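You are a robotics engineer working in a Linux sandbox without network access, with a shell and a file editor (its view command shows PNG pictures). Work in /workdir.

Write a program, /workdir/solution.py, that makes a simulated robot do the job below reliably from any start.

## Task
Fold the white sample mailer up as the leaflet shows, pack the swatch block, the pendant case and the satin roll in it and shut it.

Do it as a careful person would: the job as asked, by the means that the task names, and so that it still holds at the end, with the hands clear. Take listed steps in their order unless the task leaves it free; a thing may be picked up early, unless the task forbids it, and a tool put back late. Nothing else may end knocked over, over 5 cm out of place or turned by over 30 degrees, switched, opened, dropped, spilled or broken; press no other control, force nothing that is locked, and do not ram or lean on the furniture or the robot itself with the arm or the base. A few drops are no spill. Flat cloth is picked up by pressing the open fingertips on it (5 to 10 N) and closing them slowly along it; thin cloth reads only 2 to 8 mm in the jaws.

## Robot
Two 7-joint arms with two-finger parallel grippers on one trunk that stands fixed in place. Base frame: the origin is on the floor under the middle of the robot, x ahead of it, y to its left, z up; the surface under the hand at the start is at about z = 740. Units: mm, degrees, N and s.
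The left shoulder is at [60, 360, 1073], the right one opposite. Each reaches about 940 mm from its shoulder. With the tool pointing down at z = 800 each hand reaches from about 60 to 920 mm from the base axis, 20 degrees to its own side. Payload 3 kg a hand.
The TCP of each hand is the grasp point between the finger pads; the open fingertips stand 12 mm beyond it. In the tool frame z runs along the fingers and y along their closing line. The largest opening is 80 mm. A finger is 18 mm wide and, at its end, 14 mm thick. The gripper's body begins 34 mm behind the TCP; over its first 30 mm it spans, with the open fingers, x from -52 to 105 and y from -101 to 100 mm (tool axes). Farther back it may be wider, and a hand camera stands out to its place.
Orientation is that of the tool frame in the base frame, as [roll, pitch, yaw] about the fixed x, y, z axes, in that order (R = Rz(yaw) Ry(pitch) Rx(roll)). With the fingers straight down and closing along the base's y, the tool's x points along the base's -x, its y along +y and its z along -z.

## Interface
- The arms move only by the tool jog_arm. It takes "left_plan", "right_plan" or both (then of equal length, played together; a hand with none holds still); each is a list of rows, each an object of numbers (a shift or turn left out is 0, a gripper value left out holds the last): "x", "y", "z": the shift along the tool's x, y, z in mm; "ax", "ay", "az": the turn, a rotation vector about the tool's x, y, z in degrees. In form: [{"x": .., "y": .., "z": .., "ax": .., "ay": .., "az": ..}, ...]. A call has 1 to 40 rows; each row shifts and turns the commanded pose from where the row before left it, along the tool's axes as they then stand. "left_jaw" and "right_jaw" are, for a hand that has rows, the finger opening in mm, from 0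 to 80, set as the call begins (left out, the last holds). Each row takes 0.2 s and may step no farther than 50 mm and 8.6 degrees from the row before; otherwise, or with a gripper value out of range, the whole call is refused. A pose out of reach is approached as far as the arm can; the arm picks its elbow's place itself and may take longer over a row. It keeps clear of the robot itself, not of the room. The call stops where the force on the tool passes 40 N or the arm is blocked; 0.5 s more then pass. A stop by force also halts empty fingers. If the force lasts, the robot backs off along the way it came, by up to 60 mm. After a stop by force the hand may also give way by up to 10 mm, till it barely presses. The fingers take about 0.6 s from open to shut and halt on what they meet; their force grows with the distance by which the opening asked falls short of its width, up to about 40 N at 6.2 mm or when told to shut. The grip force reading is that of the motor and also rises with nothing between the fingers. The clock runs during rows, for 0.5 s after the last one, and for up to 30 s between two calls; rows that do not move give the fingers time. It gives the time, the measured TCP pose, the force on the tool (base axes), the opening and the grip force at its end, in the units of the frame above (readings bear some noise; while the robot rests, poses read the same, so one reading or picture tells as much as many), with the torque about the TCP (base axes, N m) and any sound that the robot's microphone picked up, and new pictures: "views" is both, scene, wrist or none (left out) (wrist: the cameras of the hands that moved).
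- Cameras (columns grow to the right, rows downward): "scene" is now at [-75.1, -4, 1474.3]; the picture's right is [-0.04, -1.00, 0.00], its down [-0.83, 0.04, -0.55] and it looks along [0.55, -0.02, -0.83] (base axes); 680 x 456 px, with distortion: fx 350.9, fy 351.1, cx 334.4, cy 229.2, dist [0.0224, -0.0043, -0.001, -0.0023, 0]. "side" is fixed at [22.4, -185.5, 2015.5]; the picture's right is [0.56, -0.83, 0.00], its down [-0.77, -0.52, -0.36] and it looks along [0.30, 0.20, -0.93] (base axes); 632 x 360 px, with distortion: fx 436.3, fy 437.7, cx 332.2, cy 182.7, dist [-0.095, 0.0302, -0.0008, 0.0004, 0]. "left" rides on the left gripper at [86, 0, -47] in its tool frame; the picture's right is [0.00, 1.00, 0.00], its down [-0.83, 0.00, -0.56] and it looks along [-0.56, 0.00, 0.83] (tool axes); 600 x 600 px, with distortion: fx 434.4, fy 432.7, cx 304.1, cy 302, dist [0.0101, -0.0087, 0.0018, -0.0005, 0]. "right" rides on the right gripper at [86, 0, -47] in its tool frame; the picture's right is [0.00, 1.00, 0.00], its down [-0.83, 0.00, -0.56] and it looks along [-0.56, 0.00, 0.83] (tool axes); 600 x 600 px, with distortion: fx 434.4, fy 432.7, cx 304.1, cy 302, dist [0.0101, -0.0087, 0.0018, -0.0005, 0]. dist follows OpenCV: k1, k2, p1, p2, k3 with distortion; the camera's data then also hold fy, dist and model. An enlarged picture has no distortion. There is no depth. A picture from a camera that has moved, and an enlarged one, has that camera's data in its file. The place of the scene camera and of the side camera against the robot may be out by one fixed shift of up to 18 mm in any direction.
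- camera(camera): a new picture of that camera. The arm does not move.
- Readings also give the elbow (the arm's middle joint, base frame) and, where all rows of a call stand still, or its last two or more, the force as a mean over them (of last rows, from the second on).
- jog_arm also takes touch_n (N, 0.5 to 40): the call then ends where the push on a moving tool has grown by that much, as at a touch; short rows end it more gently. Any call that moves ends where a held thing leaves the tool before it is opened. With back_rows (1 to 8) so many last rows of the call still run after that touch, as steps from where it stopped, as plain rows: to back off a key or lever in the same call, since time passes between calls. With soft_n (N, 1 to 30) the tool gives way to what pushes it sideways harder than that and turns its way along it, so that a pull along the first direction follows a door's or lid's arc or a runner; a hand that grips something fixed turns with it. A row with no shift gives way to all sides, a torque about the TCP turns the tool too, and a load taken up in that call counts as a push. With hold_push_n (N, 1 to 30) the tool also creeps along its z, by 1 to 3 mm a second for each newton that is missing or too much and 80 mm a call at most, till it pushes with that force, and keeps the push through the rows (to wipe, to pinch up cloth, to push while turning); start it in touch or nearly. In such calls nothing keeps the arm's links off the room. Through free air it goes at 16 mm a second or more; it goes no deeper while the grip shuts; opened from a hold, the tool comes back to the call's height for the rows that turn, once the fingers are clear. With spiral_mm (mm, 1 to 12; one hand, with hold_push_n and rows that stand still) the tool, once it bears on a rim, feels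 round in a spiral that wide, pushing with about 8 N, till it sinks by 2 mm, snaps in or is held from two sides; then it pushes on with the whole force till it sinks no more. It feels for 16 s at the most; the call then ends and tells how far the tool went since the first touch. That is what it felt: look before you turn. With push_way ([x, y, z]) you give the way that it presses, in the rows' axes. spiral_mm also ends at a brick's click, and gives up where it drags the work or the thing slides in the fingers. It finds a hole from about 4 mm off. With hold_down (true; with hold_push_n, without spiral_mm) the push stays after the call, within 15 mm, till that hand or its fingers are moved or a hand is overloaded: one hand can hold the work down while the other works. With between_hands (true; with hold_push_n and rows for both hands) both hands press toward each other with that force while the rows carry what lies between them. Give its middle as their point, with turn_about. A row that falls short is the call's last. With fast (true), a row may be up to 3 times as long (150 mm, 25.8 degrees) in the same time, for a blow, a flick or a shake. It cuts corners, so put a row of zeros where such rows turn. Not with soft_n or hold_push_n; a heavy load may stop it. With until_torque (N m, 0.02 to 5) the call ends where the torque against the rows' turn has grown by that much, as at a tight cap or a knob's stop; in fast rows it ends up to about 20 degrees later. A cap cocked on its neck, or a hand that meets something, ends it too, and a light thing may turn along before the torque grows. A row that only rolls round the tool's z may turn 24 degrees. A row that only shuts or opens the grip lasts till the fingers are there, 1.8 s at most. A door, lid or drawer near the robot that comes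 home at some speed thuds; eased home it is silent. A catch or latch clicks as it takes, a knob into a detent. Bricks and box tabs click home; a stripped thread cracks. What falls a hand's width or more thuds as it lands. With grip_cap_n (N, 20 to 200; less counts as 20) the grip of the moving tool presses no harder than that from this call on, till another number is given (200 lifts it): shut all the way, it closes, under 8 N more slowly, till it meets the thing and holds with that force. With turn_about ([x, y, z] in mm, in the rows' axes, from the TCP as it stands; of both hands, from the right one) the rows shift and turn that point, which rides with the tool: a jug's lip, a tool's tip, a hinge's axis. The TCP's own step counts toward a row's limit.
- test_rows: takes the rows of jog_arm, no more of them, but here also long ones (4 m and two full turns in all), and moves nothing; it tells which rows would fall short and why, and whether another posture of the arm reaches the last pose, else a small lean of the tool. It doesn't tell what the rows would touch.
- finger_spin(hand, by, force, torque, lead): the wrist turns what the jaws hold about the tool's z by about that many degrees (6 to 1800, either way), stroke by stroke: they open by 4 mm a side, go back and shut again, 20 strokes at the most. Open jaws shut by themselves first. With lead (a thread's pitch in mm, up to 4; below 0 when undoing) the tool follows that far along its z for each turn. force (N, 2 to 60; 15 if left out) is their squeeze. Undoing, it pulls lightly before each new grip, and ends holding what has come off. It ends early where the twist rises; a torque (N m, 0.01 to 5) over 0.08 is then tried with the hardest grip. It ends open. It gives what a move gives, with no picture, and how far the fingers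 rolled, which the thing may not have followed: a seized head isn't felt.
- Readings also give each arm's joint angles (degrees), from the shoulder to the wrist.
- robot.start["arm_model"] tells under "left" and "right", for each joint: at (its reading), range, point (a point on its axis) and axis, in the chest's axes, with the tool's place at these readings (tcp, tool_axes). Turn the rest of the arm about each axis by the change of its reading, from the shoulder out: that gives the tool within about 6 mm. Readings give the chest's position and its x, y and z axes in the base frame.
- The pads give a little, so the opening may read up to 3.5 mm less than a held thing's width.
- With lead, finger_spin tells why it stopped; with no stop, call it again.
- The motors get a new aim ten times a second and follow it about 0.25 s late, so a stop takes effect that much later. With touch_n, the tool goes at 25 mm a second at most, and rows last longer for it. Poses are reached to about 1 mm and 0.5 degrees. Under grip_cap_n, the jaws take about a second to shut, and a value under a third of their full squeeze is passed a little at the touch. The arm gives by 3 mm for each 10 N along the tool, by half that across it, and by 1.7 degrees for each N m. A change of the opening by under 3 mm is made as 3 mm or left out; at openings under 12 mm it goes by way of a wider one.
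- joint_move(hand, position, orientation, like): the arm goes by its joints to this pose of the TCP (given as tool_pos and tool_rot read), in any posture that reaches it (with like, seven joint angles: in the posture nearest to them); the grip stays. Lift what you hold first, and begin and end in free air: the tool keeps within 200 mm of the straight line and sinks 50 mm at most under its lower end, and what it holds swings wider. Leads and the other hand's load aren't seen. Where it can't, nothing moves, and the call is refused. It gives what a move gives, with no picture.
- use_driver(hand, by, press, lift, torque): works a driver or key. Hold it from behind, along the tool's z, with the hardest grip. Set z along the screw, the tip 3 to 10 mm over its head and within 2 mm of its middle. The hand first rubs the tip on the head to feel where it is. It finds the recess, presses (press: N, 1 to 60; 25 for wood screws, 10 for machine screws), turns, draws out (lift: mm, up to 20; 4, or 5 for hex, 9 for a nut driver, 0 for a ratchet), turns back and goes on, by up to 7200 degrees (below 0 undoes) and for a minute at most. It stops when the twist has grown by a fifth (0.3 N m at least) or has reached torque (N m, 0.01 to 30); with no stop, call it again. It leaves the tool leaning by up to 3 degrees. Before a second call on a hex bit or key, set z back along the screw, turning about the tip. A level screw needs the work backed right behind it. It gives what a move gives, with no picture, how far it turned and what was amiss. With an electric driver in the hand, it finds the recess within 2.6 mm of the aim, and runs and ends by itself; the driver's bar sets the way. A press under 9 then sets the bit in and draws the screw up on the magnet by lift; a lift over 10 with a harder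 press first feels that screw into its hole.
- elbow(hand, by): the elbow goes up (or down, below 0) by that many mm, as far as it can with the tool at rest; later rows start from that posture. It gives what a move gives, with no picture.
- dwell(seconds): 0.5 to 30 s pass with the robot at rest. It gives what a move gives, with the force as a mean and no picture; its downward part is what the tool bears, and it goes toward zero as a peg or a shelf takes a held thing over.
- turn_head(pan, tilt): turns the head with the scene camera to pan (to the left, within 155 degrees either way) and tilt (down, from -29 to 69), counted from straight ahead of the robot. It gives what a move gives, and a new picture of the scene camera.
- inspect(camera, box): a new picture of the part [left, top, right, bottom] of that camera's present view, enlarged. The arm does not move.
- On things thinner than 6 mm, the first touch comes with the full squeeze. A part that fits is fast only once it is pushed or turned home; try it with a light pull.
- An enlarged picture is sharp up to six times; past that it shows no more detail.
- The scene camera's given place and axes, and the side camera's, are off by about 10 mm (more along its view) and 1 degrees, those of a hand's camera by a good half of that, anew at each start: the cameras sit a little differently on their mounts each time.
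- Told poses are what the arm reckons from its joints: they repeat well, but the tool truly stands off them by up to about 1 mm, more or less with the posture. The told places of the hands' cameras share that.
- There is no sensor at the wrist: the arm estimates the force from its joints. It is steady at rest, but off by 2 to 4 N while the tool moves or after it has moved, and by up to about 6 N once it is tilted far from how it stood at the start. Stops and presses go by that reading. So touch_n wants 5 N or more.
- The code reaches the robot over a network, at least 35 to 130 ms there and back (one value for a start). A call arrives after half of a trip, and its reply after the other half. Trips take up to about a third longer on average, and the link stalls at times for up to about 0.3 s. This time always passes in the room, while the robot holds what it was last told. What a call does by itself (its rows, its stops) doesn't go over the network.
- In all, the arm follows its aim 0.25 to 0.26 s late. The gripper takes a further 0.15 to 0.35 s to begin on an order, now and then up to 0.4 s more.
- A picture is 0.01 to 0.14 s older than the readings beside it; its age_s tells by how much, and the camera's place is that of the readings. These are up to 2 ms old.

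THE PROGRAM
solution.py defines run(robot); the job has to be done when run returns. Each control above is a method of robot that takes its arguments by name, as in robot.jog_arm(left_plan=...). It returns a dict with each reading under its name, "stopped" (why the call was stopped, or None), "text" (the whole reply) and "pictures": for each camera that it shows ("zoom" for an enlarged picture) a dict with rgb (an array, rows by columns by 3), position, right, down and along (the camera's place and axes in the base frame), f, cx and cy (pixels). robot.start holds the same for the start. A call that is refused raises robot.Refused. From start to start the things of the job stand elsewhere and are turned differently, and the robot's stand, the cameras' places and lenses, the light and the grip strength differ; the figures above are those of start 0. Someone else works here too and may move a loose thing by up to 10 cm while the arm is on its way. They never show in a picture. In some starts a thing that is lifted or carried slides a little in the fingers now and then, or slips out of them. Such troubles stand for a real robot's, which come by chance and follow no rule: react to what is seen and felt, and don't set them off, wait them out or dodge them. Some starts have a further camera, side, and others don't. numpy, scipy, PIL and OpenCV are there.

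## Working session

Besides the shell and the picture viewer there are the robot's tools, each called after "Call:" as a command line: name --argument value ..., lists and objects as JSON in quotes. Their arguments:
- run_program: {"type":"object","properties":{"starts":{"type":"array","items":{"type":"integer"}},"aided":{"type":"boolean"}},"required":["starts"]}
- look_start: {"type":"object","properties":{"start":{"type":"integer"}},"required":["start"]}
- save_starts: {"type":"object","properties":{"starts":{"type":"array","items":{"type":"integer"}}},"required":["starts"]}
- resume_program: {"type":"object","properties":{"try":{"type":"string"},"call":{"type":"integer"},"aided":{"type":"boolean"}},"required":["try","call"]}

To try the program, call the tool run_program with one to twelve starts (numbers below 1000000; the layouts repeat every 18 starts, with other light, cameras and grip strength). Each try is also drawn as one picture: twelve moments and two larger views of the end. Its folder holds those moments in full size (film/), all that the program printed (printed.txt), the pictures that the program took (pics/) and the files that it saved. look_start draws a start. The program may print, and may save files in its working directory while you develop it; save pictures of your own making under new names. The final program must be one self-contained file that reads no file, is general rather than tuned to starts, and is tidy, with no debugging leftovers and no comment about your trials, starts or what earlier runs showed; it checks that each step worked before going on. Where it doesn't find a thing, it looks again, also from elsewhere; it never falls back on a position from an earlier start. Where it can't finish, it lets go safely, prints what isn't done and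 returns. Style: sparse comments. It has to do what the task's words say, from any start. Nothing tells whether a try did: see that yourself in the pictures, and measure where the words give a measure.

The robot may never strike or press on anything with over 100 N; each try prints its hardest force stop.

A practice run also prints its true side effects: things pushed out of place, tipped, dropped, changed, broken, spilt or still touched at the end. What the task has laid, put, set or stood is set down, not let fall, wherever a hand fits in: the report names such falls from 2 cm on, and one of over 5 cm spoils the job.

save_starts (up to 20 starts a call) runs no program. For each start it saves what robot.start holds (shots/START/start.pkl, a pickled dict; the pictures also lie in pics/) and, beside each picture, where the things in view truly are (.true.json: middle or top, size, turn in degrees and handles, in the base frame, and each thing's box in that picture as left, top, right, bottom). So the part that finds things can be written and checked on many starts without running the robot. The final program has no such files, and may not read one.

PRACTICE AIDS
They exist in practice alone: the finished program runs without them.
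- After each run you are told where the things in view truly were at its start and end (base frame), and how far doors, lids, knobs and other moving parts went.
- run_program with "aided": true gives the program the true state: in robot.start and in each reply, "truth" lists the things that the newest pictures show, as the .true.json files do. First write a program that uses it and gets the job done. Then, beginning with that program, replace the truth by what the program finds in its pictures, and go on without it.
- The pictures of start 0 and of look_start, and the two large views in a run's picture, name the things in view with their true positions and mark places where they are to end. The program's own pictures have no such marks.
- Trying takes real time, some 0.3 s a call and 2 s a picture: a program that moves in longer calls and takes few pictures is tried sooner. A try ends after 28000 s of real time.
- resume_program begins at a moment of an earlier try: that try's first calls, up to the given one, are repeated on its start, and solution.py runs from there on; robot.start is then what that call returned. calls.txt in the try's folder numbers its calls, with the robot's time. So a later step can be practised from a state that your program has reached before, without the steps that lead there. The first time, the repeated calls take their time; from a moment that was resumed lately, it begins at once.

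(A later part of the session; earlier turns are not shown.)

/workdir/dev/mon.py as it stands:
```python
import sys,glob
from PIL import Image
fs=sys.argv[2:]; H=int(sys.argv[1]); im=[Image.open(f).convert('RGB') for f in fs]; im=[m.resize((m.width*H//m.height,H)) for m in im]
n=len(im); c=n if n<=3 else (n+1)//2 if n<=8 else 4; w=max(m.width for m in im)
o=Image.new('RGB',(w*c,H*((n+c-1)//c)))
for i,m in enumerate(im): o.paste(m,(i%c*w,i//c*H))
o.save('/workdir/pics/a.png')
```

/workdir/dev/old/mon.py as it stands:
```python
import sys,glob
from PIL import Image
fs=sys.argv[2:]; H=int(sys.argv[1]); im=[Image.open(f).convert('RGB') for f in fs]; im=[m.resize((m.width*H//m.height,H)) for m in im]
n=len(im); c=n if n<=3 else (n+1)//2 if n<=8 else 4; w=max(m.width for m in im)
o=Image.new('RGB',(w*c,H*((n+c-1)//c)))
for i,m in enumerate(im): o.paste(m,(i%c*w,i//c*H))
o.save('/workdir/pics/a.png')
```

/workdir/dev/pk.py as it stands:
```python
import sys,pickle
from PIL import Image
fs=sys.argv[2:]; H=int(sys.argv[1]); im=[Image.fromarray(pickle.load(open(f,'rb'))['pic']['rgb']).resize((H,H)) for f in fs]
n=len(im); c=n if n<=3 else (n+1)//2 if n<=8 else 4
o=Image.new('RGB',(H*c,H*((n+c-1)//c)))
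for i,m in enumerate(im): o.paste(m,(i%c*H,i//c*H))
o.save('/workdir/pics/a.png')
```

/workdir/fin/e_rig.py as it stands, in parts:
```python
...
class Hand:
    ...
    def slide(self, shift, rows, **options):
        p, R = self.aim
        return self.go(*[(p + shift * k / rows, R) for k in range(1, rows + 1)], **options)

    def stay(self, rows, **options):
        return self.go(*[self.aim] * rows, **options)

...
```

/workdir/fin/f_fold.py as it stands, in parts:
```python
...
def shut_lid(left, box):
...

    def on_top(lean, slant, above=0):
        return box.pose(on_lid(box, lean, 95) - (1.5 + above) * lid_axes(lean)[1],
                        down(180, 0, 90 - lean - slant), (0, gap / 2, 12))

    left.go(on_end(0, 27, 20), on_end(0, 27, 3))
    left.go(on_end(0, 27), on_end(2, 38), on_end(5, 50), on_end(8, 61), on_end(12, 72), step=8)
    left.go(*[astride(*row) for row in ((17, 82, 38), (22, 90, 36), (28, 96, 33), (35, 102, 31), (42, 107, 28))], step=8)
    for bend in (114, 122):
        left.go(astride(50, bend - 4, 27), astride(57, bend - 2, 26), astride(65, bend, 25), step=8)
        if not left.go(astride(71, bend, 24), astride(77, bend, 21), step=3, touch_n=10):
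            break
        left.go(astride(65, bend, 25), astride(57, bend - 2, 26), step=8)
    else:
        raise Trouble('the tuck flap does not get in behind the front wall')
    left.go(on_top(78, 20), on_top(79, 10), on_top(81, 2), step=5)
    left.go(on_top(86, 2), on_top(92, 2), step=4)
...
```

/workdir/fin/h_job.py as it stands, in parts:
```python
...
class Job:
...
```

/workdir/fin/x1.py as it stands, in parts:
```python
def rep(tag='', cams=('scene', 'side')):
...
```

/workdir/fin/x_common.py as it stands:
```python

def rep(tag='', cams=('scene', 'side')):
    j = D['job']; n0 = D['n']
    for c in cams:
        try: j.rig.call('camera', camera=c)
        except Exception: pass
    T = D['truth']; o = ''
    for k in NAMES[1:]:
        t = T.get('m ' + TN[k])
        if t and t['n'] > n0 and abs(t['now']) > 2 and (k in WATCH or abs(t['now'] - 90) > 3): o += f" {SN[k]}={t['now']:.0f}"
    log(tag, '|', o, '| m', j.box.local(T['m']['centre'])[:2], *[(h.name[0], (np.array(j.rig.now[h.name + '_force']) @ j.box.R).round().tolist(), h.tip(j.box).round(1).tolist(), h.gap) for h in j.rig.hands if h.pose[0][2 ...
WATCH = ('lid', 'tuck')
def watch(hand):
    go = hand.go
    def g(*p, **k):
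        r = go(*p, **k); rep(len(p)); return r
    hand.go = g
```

Call:
resume_program --try "081_start9" --call 373 --aided true

```text
start 9: the program crashed; ended at 790 s after 62 calls; force stops 0; side effects: none; picture: runs/083_start9/film.png
truly, at the start (base frame, mm): white sample mailer middle [466.0, 50.0, 741.0], turned -101.0 degrees; swatch block middle [398.0, -305.0, 758.0], turned 80.0 degrees; white sample mailer inside top [470.0, 50.0, 743.0], turned -101.0 degrees; pendant case middle [481.0, -324.0, 758.0], turned 73.0 degrees; satin roll middle [564.0, -344.0, 758.0], turned 77.0 degrees; white sample mailer back wall middle [562.0, 32.0, 741.0], turned to -0.0 degrees (shut 90.0, open 0.0); white sample mailer left outer wall middle [491.0, 183.0, 741.0], turned to 0.0 degrees (shut 90.0, open 0.0); white sample mailer front wall middle [370.0, 68.0, 741.0], turned to 0.0 degrees (shut 90.0, open 0.0); white sample mailer left wall top middle [496.0, 212.0, 741.0], turned to 0.0 degrees (shut 90.0, open 0.0); sample board middle [481.0, -324.0, 744.0], turned 77.0 degrees; white sample mailer left back ear middle [586.0, 167.0, 741.0], turned to 0.0 degrees (shut 90.0, open 0.0); white sample mailer left front ear middle [396.0, 203.0, 741.0], turned to -0.0 degrees (shut 90.0, open 0.0); white sample mailer left inner wall middle [501.0, 241.0, 741.0], turned to 0.0 degrees (shut 90.0, open 0.0); white sample mailer right outer wall middle [441.0, -82.0, 741.0], turned to 0.0 degrees (shut 90.0, open 0.0); white sample mailer lid middle [657.0, 15.0, 741.0], turned to 0.0 degrees (shut 90.0, open 0.0); white sample mailer right back ear middle [536.0, -102.0, 741.0], turned to 0.0 degrees (shut 90.0, open 0.0)
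truly, at the end (base frame, mm): white sample mailer tuck flap middle [393.0, 199.0, 772.0], turned to 90.4 degrees (shut 90.0, open 0.0); white sample mailer front wall middle [390.0, 199.0, 768.0], turned to 89.6 degrees (shut 90.0, open 0.0); white sample mailer left wall top middle [463.0, 303.0, 794.0], turned to 90.6 degrees (shut 90.0, open 0.0); white sample mailer lid middle [462.0, 198.0, 795.0], turned to 89.2 degrees (shut 90.0, open 0.0); white sample mailer left lid wing middle [461.0, 294.0, 775.0], turned to 92.7 degrees (shut 90.0, open 0.0); white sample mailer left inner wall middle [463.0, 299.0, 768.0], turned to 88.6 degrees (shut 90.0, open 0.0); white sample mailer left outer wall middle [463.0, 306.0, 768.0], turned to 89.5 degrees (shut 90.0, open 0.0); white sample mailer right wall top middle [460.0, 93.0, 795.0], turned to 81.4 degrees (shut 90.0, open 0.0); white sample mailer right lid wing middle [458.0, 103.0, 775.0], turned to 95.3 degrees (shut 90.0, open 0.0); white sample mailer right inner wall middle [460.0, 96.0, 769.0], turned to 97.7 degrees (shut 90.0, open 0.0); white sample mailer right outer wall middle [460.0, 89.0, 768.0], turned to 89.5 degrees (shut 90.0, open 0.0); white sample mailer back wall middle [533.0, 196.0, 768.0], turned to 90.7 degrees (shut 90.0, open 0.0); sample board middle [481.0, -324.0, 744.0], turned 77.0 degrees
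truly, parts that move: white sample mailer back wall turns from 90 (shut) to 0 (open) degrees: -0 at the start, -0 to 91.4 on the way, 90.7 at the end; white sample mailer left outer wall turns from 90 (shut) to 0 (open) degrees: 0 at the start, 0 to 89.5 on the way, 89.5 at the end; white sample mailer front wall turns from 90 (shut) to 0 (open) degrees: 0 at the start, 0 to 90.2 on the way, 89.6 at the end; white sample mailer left wall top turns from 90 (shut) to 0 (open) degrees: 0 at the start, 0 to 90.8 on the way, 90.6 at the end; white sample mailer left back ear turns from 90 (shut) to 0 (open) degrees: 0 at the start, 0 to 0 on the way, 0 at the end; white sample mailer left front ear turns from 90 (shut) to 0 (open) degrees: -0 at the start, -0 to -0 on the way, -0 at the end; white sample mailer left inner wall turns from 90 (shut) to 0 (open) degrees: 0 at the start, 0 to 88.6 on the way, 88.6 at the end; white sample mailer right outer wall turns from 90 (shut) to 0 (open) degrees: 0 at the start, 0 to 90.5 on the way, 89.5 at the end
Traceback (most recent call last):
  File "solution.py", line 1804, in run
    j.look({'lid': (-30, 92), 'tuck': (0, 100)}, tilt=t, bearing=b, distance=d)
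    ~~~~~~^^^^^^^^^^^^^^^^^^^^^^^^^^^^^^^^^^^^^^^^^^^^^^^^^^^^^^^^^^^^^^^^^^^^^
  File "solution.py", line 1404, in look
    view = hand.view_from(self.box, target, swing=swing, **place)
  File "solution.py", line 838, in view_from
    self.travel(pose)
    ~~~~~~~~~~~^^^^^^
  File "solution.py", line 806, in travel
    self.go(high, pose, step=45)
    ~~~~~~~^^^^^^^^^^^^^^^^^^^^^
  File "solution.py", line 753, in go
    return self.rig.move({self: poses}, **options)
           ~~~~~~~~~~~~~^^^^^^^^^^^^^^^^^^^^^^^^^^
  File "solution.py", line 878, in move
    raise Trouble('a place is out of reach')
<run_path>.Trouble: a place is out of reach
```

```bash
cd /workdir; fin/lg 1 | cut -c1-150; python3 dev/mon.py 400 /dev/null 2>/dev/null; python3 dev/pk.py 400 runs/081_start9/405_fit.pkl runs/083_start9/*_fit.pkl
```

```text
== runs/083_start9 435 789.7 s jog_arm
373 > pin_box right
379   < pin_box None ('r', [109.4, 0.8, 55.2], 0.0)
379 > bend_tuck left
390 > shut_lid left
393 2 |  tuck=24 Rw=95 Rt=82 Ri=98 | m [-0.1  1.7] ('l', [-2.0, 0.0, -0.0], [35.3, 79.9, 230.2], 46.1) ('r', [3.0, 2.0, 19.0], [110.3, 1.9, 53.2], 0.0
396 5 |  lid=13 tuck=71 Rw=95 Rt=82 Ri=98 | m [-0.1  1.7] ('l', [1.0, -2.0, 4.0], [35.6, 25.2, 190.6], 46.5) ('r', [3.0, 3.0, 20.0], [110.2, 1.9, 53.2
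399 5 |  lid=41 tuck=103 Rw=95 Rt=82 Ri=98 | m [-0.1  1.7] ('l', [1.0, -3.0, 5.0], [35.6, -14.7, 132.5], 46.8) ('r', [4.0, 3.0, 20.0], [110.3, 1.9, 52
402 3 |  lid=65 tuck=106 Rw=95 Rt=82 Ri=98 | m [-0.1  1.7] ('l', [-2.0, -4.0, 4.0], [35.4, -34.2, 92.7], 47.1) ('r', [4.0, 3.0, 19.0], [110.4, 2.0, 52
405 2 |  lid=77 tuck=103 Rw=95 Rt=82 Ri=98 | m [-0.1  1.7] ('l', [-0.0, -6.0, 2.0], [35.2, -39.6, 72.2], 47.1) ('r', [3.0, 3.0, 19.0], [110.4, 2.0, 52
406 STOP stopped in row 3 (left hand): the held thing left the tool; the commanded pose is now the 
409 3 |  lid=80 tuck=97 Rw=95 Rt=82 Ri=98 | m [-0.1  2.7] ('l', [-1.0, 0.0, 1.0], [35.1, -44.8, 73.8], 45.8) ('r', [4.0, 3.0, 19.0], [110.6, 2.0, 52.4
412 2 |  lid=89 tuck=90 Rw=95 Rt=82 Ri=98 | m [-1.1  2.7] ('l', [-3.0, -1.0, 15.0], [35.2, -46.0, 55.6], 45.9) ('r', [4.0, 3.0, 18.0], [110.6, 2.0, 52
415 3 |  lid=89 tuck=90 Rw=95 Rt=82 Ri=98 | m [-1.1  2.7] ('l', [-0.0, -0.0, -1.0], [34.6, -47.0, 155.3], 45.9) ('r', [4.0, 3.0, 18.0], [110.6, 2.0, 5
423 FIT left q0.57 [463. 199.] -91 mv [-2.  4.] err [-1.   1.1] -0.2 lid 74/89 tuck 88/90 Rt 90/81 Ri 90/98
423 FIT left q0.56 [463. 199.] -91 mv [-2.  4.] err [-1.  1.] -0.2 lid 74/89 tuck 88/90 Rt 90/81 Ri 90/98
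425 FIT left q0.76 [462. 199.] -91 mv [-0. -1.] err [-1.1 -0.3] 0.0 lid 78/89 tuck 70/90 Rt 90/81 Ri 90/98
428 FIT left q0.72 [462. 197.] -91 mv [2. 0.] err [ 0.9 -0.2] -0.2 lid 88/89 tuck 100/90 Rt 90/81 Ri 90/98
432 FIT left q0.76 [461. 196.] -91 mv [ 1. -0.] err [ 2.3 -0.7] -0.2 lid 89/89 tuck 100/90 Rt 90/81 Ri 90/98
435 SHORT ['left hand out of reach, approached as far as the arm can: row 2 (row 2: joint 4, 5 at its end (1 is at the shoulder); short by 22.0 mm and
```

View /workdir/pics/a.png

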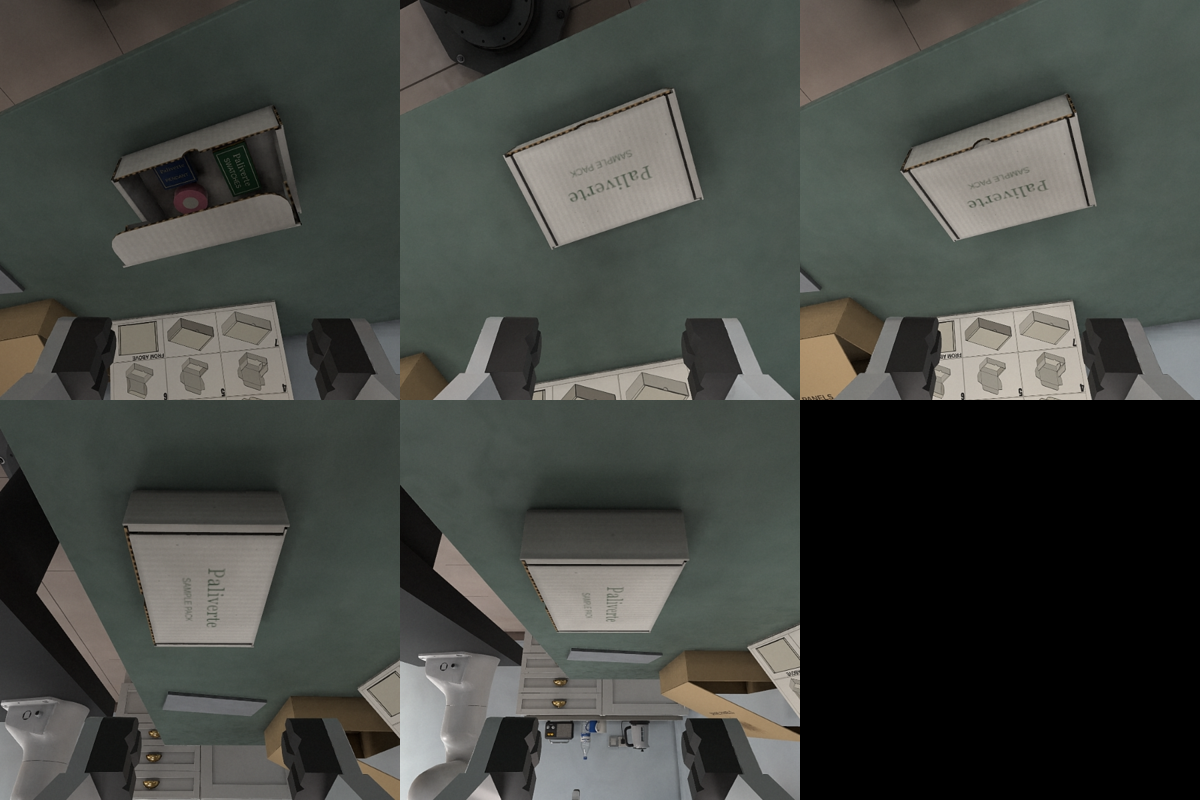

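```bash
cd /workdir/fin
sed -i 's/for bend in (114, 122):/for bend in (117, 125):/' f_fold.py
cat x_common.py - > x1.py <<'E'
WATCH=('right roof','right inner','right outer')
def run(robot):
    j = Job(robot); h=j.right; box=j.box
    rep('start')
    h.stay(8, jaw=6, hold_push_n=22); rep(6)
    h.stay(8, jaw=10.5, hold_push_n=25); rep(10.5)
    for d in (1,1,1,1,-2,-2,-2,2):
        h.slide(box.R@U*d,3,hold_push_n=25); rep(d)
E
./mk run=081_start9 at=seat_side extra=x1.py
```

```text
resume 081_start9 201
```

Call:
resume_program --try "081_start9" --call 201 --aided true

```text
start 9: the program ran to its end; ended at 417 s after 32 calls; force stops 0; side effects: sample mailer left front ear is still touched; sample mailer left back ear is still touched; sample mailer right side is still touched; sample mailer right inner is still touched; sample mailer lid is still touched; sample mailer right roll is still touched; picture: runs/084_start9/film.png
truly, at the start (base frame, mm): white sample mailer middle [466.0, 50.0, 741.0], turned -101.0 degrees; swatch block middle [398.0, -305.0, 758.0], turned 80.0 degrees; white sample mailer inside top [470.0, 50.0, 743.0], turned -101.0 degrees; pendant case middle [481.0, -324.0, 758.0], turned 73.0 degrees; satin roll middle [564.0, -344.0, 758.0], turned 77.0 degrees; white sample mailer back wall middle [562.0, 32.0, 741.0], turned to -0.0 degrees (shut 90.0, open 0.0); white sample mailer left outer wall middle [491.0, 183.0, 741.0], turned to 0.0 degrees (shut 90.0, open 0.0); white sample mailer front wall middle [370.0, 68.0, 741.0], turned to 0.0 degrees (shut 90.0, open 0.0); white sample mailer left wall top middle [496.0, 212.0, 741.0], turned to 0.0 degrees (shut 90.0, open 0.0); sample board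 middle [481.0, -324.0, 744.0], turned 77.0 degrees; white sample mailer left back ear middle [586.0, 167.0, 741.0], turned to 0.0 degrees (shut 90.0, open 0.0); white sample mailer left front ear middle [396.0, 203.0, 741.0], turned to -0.0 degrees (shut 90.0, open 0.0); white sample mailer left inner wall middle [501.0, 241.0, 741.0], turned to 0.0 degrees (shut 90.0, open 0.0); white sample mailer right outer wall middle [441.0, -82.0, 741.0], turned to 0.0 degrees (shut 90.0, open 0.0); white sample mailer lid middle [657.0, 15.0, 741.0], turned to 0.0 degrees (shut 90.0, open 0.0); white sample mailer right back ear middle [536.0, -102.0, 741.0], turned to 0.0 degrees (shut 90.0, open 0.0)
truly, at the end (base frame, mm): white sample mailer middle [459.0, 201.0, 741.0], turned -90.0 degrees; swatch block middle [398.0, -305.0, 758.0], turned 80.0 degrees; white sample mailer inside top [463.0, 201.0, 743.0], turned -90.0 degrees; pendant case middle [481.0, -324.0, 758.0], turned 73.0 degrees; satin roll middle [564.0, -344.0, 758.0], turned 77.0 degrees; white sample mailer right outer wall middle [459.0, 93.0, 768.0], turned to 89.8 degrees (shut 90.0, open 0.0); white sample mailer right inner wall middle [459.0, 100.0, 771.0], turned to 107.4 degrees (shut 90.0, open 0.0); white sample mailer right wall top middle [459.0, 96.0, 796.0], turned to 69.8 degrees (shut 90.0, open 0.0); white sample mailer right back ear middle [497.0, 96.0, 766.0], turned to 89.6 degrees (shut 90.0, open 0.0); white sample mailer right front ear middle [420.0, 96.0, 766.0], turned to 89.6 degrees (shut 90.0, open 0.0); white sample mailer left back ear middle [499.0, 298.0, 766.0], turned to 104.4 degrees (shut 90.0, open 0.0); white sample mailer left front ear middle [420.0, 299.0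, 766.0], turned to 102.2 degrees (shut 90.0, open 0.0); white sample mailer left outer wall middle [459.0, 336.0, 742.0], turned to 0.5 degrees (shut 90.0, open 0.0); white sample mailer left wall top middle [459.0, 366.0, 742.0], turned to -0.0 degrees (shut 90.0, open 0.0); white sample mailer left inner wall middle [459.0, 395.0, 742.0], turned to -0.0 degrees (shut 90.0, open 0.0); white sample mailer back wall middle [530.0, 201.0, 768.0], turned to 91.6 degrees (shut 90.0, open 0.0)
truly, parts that move: white sample mailer back wall turns from 90 (shut) to 0 (open) degrees: -0 at the start, -0 to 136.1 on the way, 91.6 at the end; white sample mailer left outer wall turns from 90 (shut) to 0 (open) degrees: 0 at the start, 0 to 0.6 on the way, 0.5 at the end; white sample mailer front wall turns from 90 (shut) to 0 (open) degrees: 0 at the start, 0 to 136.5 on the way, 91.6 at the end; white sample mailer left wall top turns from 90 (shut) to 0 (open) degrees: 0 at the start, 0 to 0 on the way, -0 at the end; white sample mailer left back ear turns from 90 (shut) to 0 (open) degrees: 0 at the start, -4.5 to 171.3 on the way, 104.4 at the end; white sample mailer left front ear turns from 90 (shut) to 0 (open) degrees: -0 at the start, -2.6 to 166.3 on the way, 102.2 at the end; white sample mailer left inner wall turns from 90 (shut) to 0 (open) degrees: 0 at the start, 0 to 0 on the way, -0 at the end; white sample mailer right outer wall turns from 90 (shut) to 0 (open) degrees: 0 at the start, -0.1 to 90.5 on the way, 89.8 at the end
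```

```bash
cd /workdir; fin/lg 1 | sed -E "s/\('l'[^)]*\)//"
```

```text
== runs/084_start9 233 417.4 s camera
203 start |  Lfe=102 Lbe=104 Ro=90 Rt=68 Ri=112 | m [-0.7  0.3]  ('r', [-1.0, 2.0, 2.0], [104.3, -0.3, 19.7], 9.1)
206 6 |  Lfe=102 Lbe=104 Ro=90 Rt=68 Ri=112 | m [-0.7  0.3]  ('r', [7.0, -5.0, 23.0], [104.3, -0.2, 19.6], 9.1)
209 10.5 |  Lfe=102 Lbe=104 Ro=90 Rt=70 Ri=107 | m [-0.7  0.3]  ('r', [7.0, -6.0, 24.0], [103.3, 0.3, 11.9], 11.4)
212 1 |  Lfe=102 Lbe=104 Ro=90 Rt=70 Ri=107 | m [-0.7  0.3]  ('r', [5.0, -6.0, 26.0], [103.3, 0.4, 11.8], 11.4)
215 1 |  Lfe=102 Lbe=104 Ro=90 Rt=70 Ri=107 | m [-0.7  0.3]  ('r', [2.0, -6.0, 25.0], [103.3, 0.5, 11.8], 11.4)
218 1 |  Lfe=102 Lbe=104 Ro=90 Rt=70 Ri=107 | m [-0.7  0.3]  ('r', [-0.0, -5.0, 24.0], [103.4, 0.5, 11.8], 11.3)
221 1 |  Lfe=102 Lbe=104 Ro=90 Rt=70 Ri=107 | m [-0.7  0.3]  ('r', [-3.0, -4.0, 23.0], [103.4, 0.6, 11.8], 11.3)
224 -2 |  Lfe=102 Lbe=104 Ro=90 Rt=70 Ri=107 | m [-0.7  0.3]  ('r', [3.0, -6.0, 27.0], [103.4, 0.6, 11.8], 11.3)
227 -2 |  Lfe=102 Lbe=104 Ro=90 Rt=70 Ri=107 | m [-0.7  0.3]  ('r', [8.0, -7.0, 27.0], [103.3, 0.7, 11.8], 11.3)
230 -2 |  Lfe=102 Lbe=104 Ro=90 Rt=70 Ri=107 | m [-0.7  0.3]  ('r', [12.0, -8.0, 26.0], [103.3, 0.8, 11.8], 11.4)
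233 2 |  Lfe=102 Lbe=104 Ro=90 Rt=70 Ri=107 | m [-0.7  0.3]  ('r', [5.0, -6.0, 22.0], [103.1, 0.9, 11.9], 11.4)
```

```bash
cd /workdir/fin; ls -la; cat mk; wc -l *.py; cat a_geom.py b_arm.py
```

```text
total 156
drwxr-xr-x 2 agent agent  4096 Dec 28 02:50 .
drwxr-xr-x 9 agent agent  4096 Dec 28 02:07 ..
-rw-r--r-- 1 agent agent  8731 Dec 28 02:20 a_geom.py
-rw-r--r-- 1 agent agent  4269 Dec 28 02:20 b_arm.py
-rw-r--r-- 1 agent agent 12667 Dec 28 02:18 c_see.py
-rw-r--r-- 1 agent agent  6090 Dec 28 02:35 d_item.py
-rw-r--r-- 1 agent agent  8749 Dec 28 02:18 e_rig.py
-rw-r--r-- 1 agent agent 16363 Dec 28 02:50 f_fold.py
-rw-r--r-- 1 agent agent  2423 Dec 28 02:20 g_pack.py
-rw-r--r-- 1 agent agent 14950 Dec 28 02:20 h_job.py
-rwxr-xr-x 1 agent agent   155 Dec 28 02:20 lg
-rwxr-xr-x 1 agent agent  1117 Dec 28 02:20 mk
-rw-r--r-- 1 agent agent   135 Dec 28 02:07 t1.py
-rw-r--r-- 1 agent agent  1133 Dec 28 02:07 t2.py
-rw-r--r-- 1 agent agent  1941 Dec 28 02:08 t3.py
-rw-r--r-- 1 agent agent  2154 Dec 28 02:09 t4.py
-rw-r--r-- 1 agent agent  1176 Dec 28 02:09 t5.py
-rw-r--r-- 1 agent agent  1613 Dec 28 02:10 t6.py
-rw-r--r-- 1 agent agent   780 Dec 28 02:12 t7.py
-rw-r--r-- 1 agent agent  2608 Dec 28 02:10 tv.py
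-rw-r--r-- 1 agent agent  1054 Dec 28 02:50 x1.py
-rw-r--r-- 1 agent agent   748 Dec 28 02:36 x_common.py
-rw-r--r-- 1 agent agent  5140 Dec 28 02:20 z_dev.py
#!/usr/bin/env python3
# mk final | mk [last=STEP] [run=DIR at=NAME[:k] first=STEP] [extra=file]
import sys,json,glob,pickle,py_compile
F='/workdir/fin/'; src=''.join(open(f).read() for f in sorted(glob.glob(F+'[a-h]_*.py')))
if sys.argv[1:]!=['final']:
    a=dict(x.split('=') for x in sys.argv[1:]); state=None; call=0; model=None
    if 'run' in a:
        name,_,k=a['at'].partition(':'); d=glob.glob('/workdir/runs/'+a['run']+'*')[0]
        L=[l.split(' ',2) for l in open(d+'/states.txt') if l.split(' ',2)[1]==name][int(k or 0)]
        call=int(L[0]); state=json.loads(L[2]); a.setdefault('first',name if 'extra' not in a else None); print('resume',d.split('/')[-1],call)
        model=pickle.load(open('/workdir/shots/0/start.pkl','rb'))['arm_model']; model=json.loads(json.dumps(model,default=lambda x:x.tolist()))
    src+=open(F+'z_dev.py').read()+f"\nSTATE={state!r}\nCALL={call}\nMODEL={model!r}\nFIRST={a.get('first')!r}\nLAST={a.get('last')!r}\n"
    if 'extra' in a: src+=open(F+a['extra']).read()
open('/workdir/solution.py','w').write(src); py_compile.compile('/workdir/solution.py',doraise=True)
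  249 a_geom.py
   87 b_arm.py
  245 c_see.py
  118 d_item.py
  205 e_rig.py
  377 f_fold.py
   63 g_pack.py
  346 h_job.py
    3 t1.py
   19 t2.py
   24 t3.py
   30 t4.py
   18 t5.py
   20 t6.py
   12 t7.py
   39 tv.py
   25 x1.py
   17 x_common.py
   81 z_dev.py
 1978 total
"""Folds the white sample mailer, packs the three samples in it and shuts it.

Lengths are in mm and angles in degrees. Most points are given in the mailer's frame:
u toward its right side, v toward its lid, w up from the table.
"""
import math
import re

import cv2
import numpy as np
from scipy.spatial.transform import Rotation

TABLE = 740.0
SAFE = TABLE + 300
U, V, W = np.eye(3)
TIP = (0, 0, 12)
CAMERA = (86, 0, -47)
HANDS = ('left', 'right')
SIDE = {'left': -1, 'right': 1}


class Trouble(Exception):
    """A step did not go as planned."""


# ---------------------------------------------------------------- geometry

def vec(*values):
    return np.array(values, float)


def unit(v):
    v = np.asarray(v, float)
    return v / np.linalg.norm(v, axis=-1, keepdims=True)


def dot(a, b):
    return (a * b).sum(-1)


def cos(angle):
    return np.cos(np.radians(angle))


def sin(angle):
    return np.sin(np.radians(angle))


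def wrap(angle, period=360):
    return (angle + period / 2) % period - period / 2


def turn(axis, angle):
    x, y, z = unit(axis)
    K = np.array([[0, -z, y], [z, 0, -x], [-y, x, 0]])
    a = math.radians(angle)
    return np.eye(3) + math.sin(a) * K + (1 - math.cos(a)) * K @ K


def axes(z, x):
    z = unit(z)
    x = unit(x - z * (x @ z))
    return np.column_stack([x, np.cross(z, x), z])


def down(heading, lean_u=0, lean_v=0):
    """Fingers down with the camera toward the heading; the hand leans toward +u and +v."""
    R = axes(-W, vec(cos(heading), sin(heading), 0))
    lean = math.hypot(lean_u, lean_v)
    return turn((-lean_v, lean_u, 0), lean) @ R if lean > 1e-6 else R


def leaning(heading, lean):
    """Fingers down, the hand leaning toward its camera."""
    return down(heading, lean * cos(heading), lean * sin(heading))


def mirrored(side, heading, lean_out=0, lean_v=0):
    """Like down for the right side of the mailer, and its mirror image for the left."""
    return down(heading if side > 0 else 180 - heading, side * lean_out, lean_v)


def raised(pose, by):
    return pose[0] + by * W, pose[1]


class Frame:
    """A level frame on the table."""

    def __init__(self, centre, yaw):
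        self.centre = vec(centre[0], centre[1], TABLE)
        self.yaw = yaw
        self.R = turn(W, yaw)

    def point(self, p):
        return self.centre + np.asarray(p, float) @ self.R.T

    def local(self, p):
        return (np.asarray(p, float) - self.centre) @ self.R

    def pose(self, p, R, tool_point=TIP):
        """The hand's pose that brings the tool point to p, with orientation R in this frame."""
        R = self.R @ R
        return self.point(p) - R @ np.asarray(tool_point, float), R

    def poser(self, R, tool_point=TIP):
        return lambda u, v, w: self.pose((u, v, w), R, tool_point)

    def bearing(self, p):
        u, v, _ = self.local(p)
        return math.degrees(math.atan2(v, u))


# ---------------------------------------------------------------- the mailer's shape

def rectangle(u0, u1, v0, v1):
    return [(u0, v0), (u1, v0), (u1, v1), (u0, v1)]


def die_cut():
    """Name -> (parent, point on the crease, crease axis, outline) in the flat blank."""
    ear = [(104.7, 73.6), (167, 73.7), (171.3, 78), (171.3, 106), (146, 118.5), (104.7, 122)]
    wing = [(97.3, 257), (140.5, 241.5), (140.5, 185.5), (133, 168), (125, 153), (118, 141), (111, 133),
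            (103, 128), (97.3, 127)]
    tuck = [(92, 263.5), (92, 290), (89.5, 300), (82, 307.5), (72, 310)]
    tuck += [(-u, v) for u, v in tuck[::-1]]
    panels = {
        'base': (None, (0, 0), U, rectangle(-108, 108, -71.5, 71.5)),
        'front': ('base', (0, -71.5), -U, rectangle(-104.7, 104.7, -123.5, -71.5)),
        'back': ('base', (0, 71.5), U, rectangle(-104.7, 104.7, 71.5, 124.3)),
        'lid': ('back', (0, 124.3), U, rectangle(-97.3, 97.3, 124.3, 263.5)),
        'tuck': ('lid', (0, 263.5), U, tuck),
    }
    for side, s in SIDE.items():
        for name, parent, u, outline in (
                ('front ear', 'front', 104.7, np.multiply(ear, (1, -1))),
                ('back ear', 'back', 104.7, ear),
                ('wing', 'lid', 97.3, wing),
                ('outer', 'base', 108, rectangle(108, 161, -72.7, 72.7)),
                ('roof', side + ' outer', 161, rectangle(161, 168, -69, 69)),
                ('inner', side + ' roof', 168, [(168, -68.6), (218, -65.6), (218, 65.6), (168, 68.6)])):
            panels[side + ' ' + name] = (parent, (s * u, 0), -s * V, np.multiply(outline, (s, 1)))
    return panels


PANELS = die_cut()
NAMES = list(PANELS)


def flat_map():
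    """Which panel lies at each half millimetre of the flat blank."""
    image = np.full((1000, 1000), 255, np.uint8)
    for i, name in enumerate(NAMES):
        corners = (np.array(PANELS[name][3], float) + (250, 150)) * 2 * 8
        cv2.fillPoly(image, [corners.round().astype(np.int32)], i, shift=3)
    return image


FLAT_MAP = flat_map()


def panel_at(uv):
    cells = np.clip(np.nan_to_num((uv + (250, 150)) * 2 + .5), 0, 999).astype(int)
    return FLAT_MAP[cells[..., 1], cells[..., 0]]


def along_outline(outline, spacing, margin):
    """Points along a polygon, with their outward normals."""
    corners = np.array(outline, float)
    following = np.roll(corners, -1, 0)
    sense = np.sign((corners[:, 0] * following[:, 1] - corners[:, 1] * following[:, 0]).sum())
    points, normals = [], []
    for a, b in zip(corners, following):
        length, d = np.linalg.norm(b - a), unit(b - a)
        if length > 2 * margin:
            for t in np.linspace(margin, length - margin, int(length / spacing) + 2):
                points.append(a + t * d)
                normals.append(sense * vec(d[1], -d[0]))
    return np.array(points), np.array(normals)


def edge_samples():
    """Points on the panels' edges: place, outward normal, panel, and whether cut or a slot's rim."""
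    rows = []
    for i, name in enumerate(NAMES):
        joined = [j for j, other in enumerate(NAMES) if other == PANELS[name][0] or PANELS[other][0] == name]
        for (u, v), normal in zip(*along_outline(PANELS[name][3], 6, 3)):
            notch = name == 'front' and abs(u) < 14 and v < -120
            tab = abs(u) > 217 and 20 < abs(v) < 56
            if not notch and not tab:
                rows.append((u, v, *normal, i, panel_at(vec(u, v) + 2 * normal) not in joined, False))
    for s in (-1, 1):
        for v in (-48, -41, -34, -27, 27, 34, 41, 48):
            rows += [(s * 98.7, v, s, 0, 0, True, True), (s * 103.3, v, -s, 0, 0, True, True)]
    rows = np.array(rows, float)
    flat = np.zeros((len(rows), 1))
    return (np.hstack([rows[:, :2], flat + 1.5]), np.hstack([rows[:, 2:4], flat]),
            rows[:, 4].astype(int), rows[:, 5] > 0, rows[:, 6] > 0)


EDGE_POINT, EDGE_NORMAL, EDGE_PANEL, EDGE_CUT, EDGE_SLOT = edge_samples()


class Mailer(Frame):
    """The mailer's place on the table and the angle of each crease."""

    def __init__(self, centre, yaw, folds=None):
        super().__init__(centre, yaw)
        self.folds = dict.fromkeys(NAMES, 0.0) | (folds or {})

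    def moved(self, centre, yaw):
        return Mailer(centre, yaw, self.folds)

    def folded(self, folds):
        return Mailer(self.centre, self.yaw, self.folds | folds)

    def panels(self):
        """Rotation and shift that carry each panel from the flat blank into the base frame."""
        places = {None: (self.R, self.centre)}
        for name, (parent, crease, axis, _) in PANELS.items():
            R, t = places[parent]
            fold, crease = turn(axis, self.folds[name]), vec(*crease, 1.5)
            places[name] = R @ fold, R @ (crease - fold @ crease) + t
        return np.array([places[n][0] for n in NAMES]), np.array([places[n][1] for n in NAMES])

    def place(self, panel, points):
        R, t = self.panels()
        return np.einsum('nij,nj->ni', R[panel], points) + t[panel]

    def first_hit(self, eye, points, own):
        """How far along the way from the eye to each point a panel other than its own is met."""
        rays, nearest = points - eye, np.full(len(points), np.inf)
        for i, (R, t) in enumerate(zip(*self.panels())):
            start, way = (eye - t) @ R, rays @ R
            part = (1.5 - start[2]) / np.where(np.abs(way[:, 2]) < 1e-9, 1e-9, way[:, 2])
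            hit = (panel_at(start[:2] + part[:, None] * way[:, :2]) == i) & (own != i) & (part > 0)
            nearest = np.where(hit, np.minimum(nearest, part), nearest)
        return nearest


def carried_by(name):
    """Indices of a panel and of all that hang on it."""
    found = [name]
    for other in NAMES:
        if PANELS[other][0] in found:
            found.append(other)
    return [NAMES.index(n) for n in found]


# ---------------------------------------------------------------- the arms' shape

def hand_boxes(gap):
    """Boxes that enclose a hand, as corners in the tool frame; the fingers come first."""
    spans = []
    for s in (1, -1):
        spans += [((-10, 10), (s * gap / 2, s * (gap / 2 + 16)), (-8, 12)),
                  ((-11, 11), (s * gap / 2, s * (gap / 2 + 26)), (-35, -8))]
    spans += [((-28, 28), (-101, 101), (-110, -34)), ((74, 109), (-17, 17), (-83, -46)),
              ((28, 80), (-10, 10), (-90, -66)), ((-52, -28), (-20, 20), (-82, -43))]
    return [np.array([(x, y, z) for x in xs for y in ys for z in zs], float) for xs, ys, zs in spans]


def clearance(pose, gap, points):
    local = (points - pose[0]) @ pose[1]
    return min(np.linalg.norm(local - np.clip(local, box.min(0), box.max(0)), axis=1).min()
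               for box in hand_boxes(gap))


class Arm:
    def __init__(self, hand, model, chest, chest_axes):
        chest, C = np.array(chest), np.array(chest_axes)
        self.hand = hand
        self.zero = np.radians(model['at'])
        self.limits = np.radians(model['range'])
        self.points = np.array(model['point']) @ C + chest
        self.axes = unit(np.array(model['axis']) @ C)
        self.tcp = np.array(model['tcp']) @ C + chest
        self.tool = Rotation.from_matrix((np.array(model['tool_axes']) @ C).T).as_matrix()
        self.shoulder = self.points[1]

    def forward(self, q):
        R, t, points, joint_axes = np.eye(3), np.zeros(3), [], []
        for point, axis, angle in zip(self.points, self.axes, np.degrees(q - self.zero)):
            points.append(R @ point + t)
            joint_axes.append(R @ axis)
            step = turn(axis, angle)
            R, t = R @ step, R @ (point - step @ point) + t
        return R @ self.tcp + t, R @ self.tool, np.array(points), np.array(joint_axes)

    def solve(self, pose, q, rounds=40):
        """Joint angles near q for the pose, and by how much they miss it."""
        low, high = self.limits.T
        for k in range(rounds):
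            p, R, points, joint_axes = self.forward(q)
            error = np.r_[(pose[0] - p) / 300, Rotation.from_matrix(pose[1] @ R.T).as_rotvec()]
            J = np.vstack([np.cross(joint_axes, p - points).T / 300, joint_axes.T])
            inverse = J.T @ np.linalg.inv(J @ J.T + 1e-4 * np.eye(6))
            step = inverse @ error
            if k < rounds - 6:
                comfort = -2 * ((2 * q - low - high) / (high - low)) ** 7
                comfort[2] -= q[2] / 2
                step += .15 * (np.eye(7) - inverse @ J) @ comfort
            size = np.abs(step).max()
            q = np.clip(q + step * min(1, .35 / max(size, 1e-9)), low, high)
            if size < 1e-3:
                break
        return q, 300 * np.linalg.norm(error[:3]) + 5 * np.degrees(np.linalg.norm(error[3:]))

    def posture(self, poses):
        """The best posture to begin these poses in, and the least room it leaves at the joints' ends."""
        best = (-np.inf, None)
        for roll in (-45, 80, -170):
            q, first, room = np.radians([20, 10, 0, 125, 0, 50, roll]), None, np.inf
            for pose in poses:
                q, miss = self.solve(pose, q)
                first = q if first is None else first
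                room = min(room, np.degrees(np.abs(q[:, None] - self.limits).min()) - miss)
                if room < best[0]:
                    break
            if room > best[0]:
                best = (room, first)
        return best

    def spheres(self, q):
        """Centres and radii of spheres that enclose the links."""
        p, R, points, joint_axes = self.forward(q)
        elbow, wrist = points[3], points[5]
        ahead = joint_axes[4] * np.sign(joint_axes[4] @ (wrist - elbow))
        aside = joint_axes[5] * SIDE[self.hand]
        links = [(points[0], points[2], 70), (points[2], elbow, 70), (elbow, wrist - 220 * ahead, 70),
                 (wrist - 200 * ahead + 60 * aside, wrist + 82 * aside, 45), (wrist, wrist + 82 * aside, 55),
                 (wrist, p - 207 * R[:, 2], 52), (p - 130 * R[:, 2], p - 245 * R[:, 2], 50)]
        return (np.vstack([np.linspace(a, b, 10) for a, b, _ in links]),
                np.repeat([r for _, _, r in links], 10))
```

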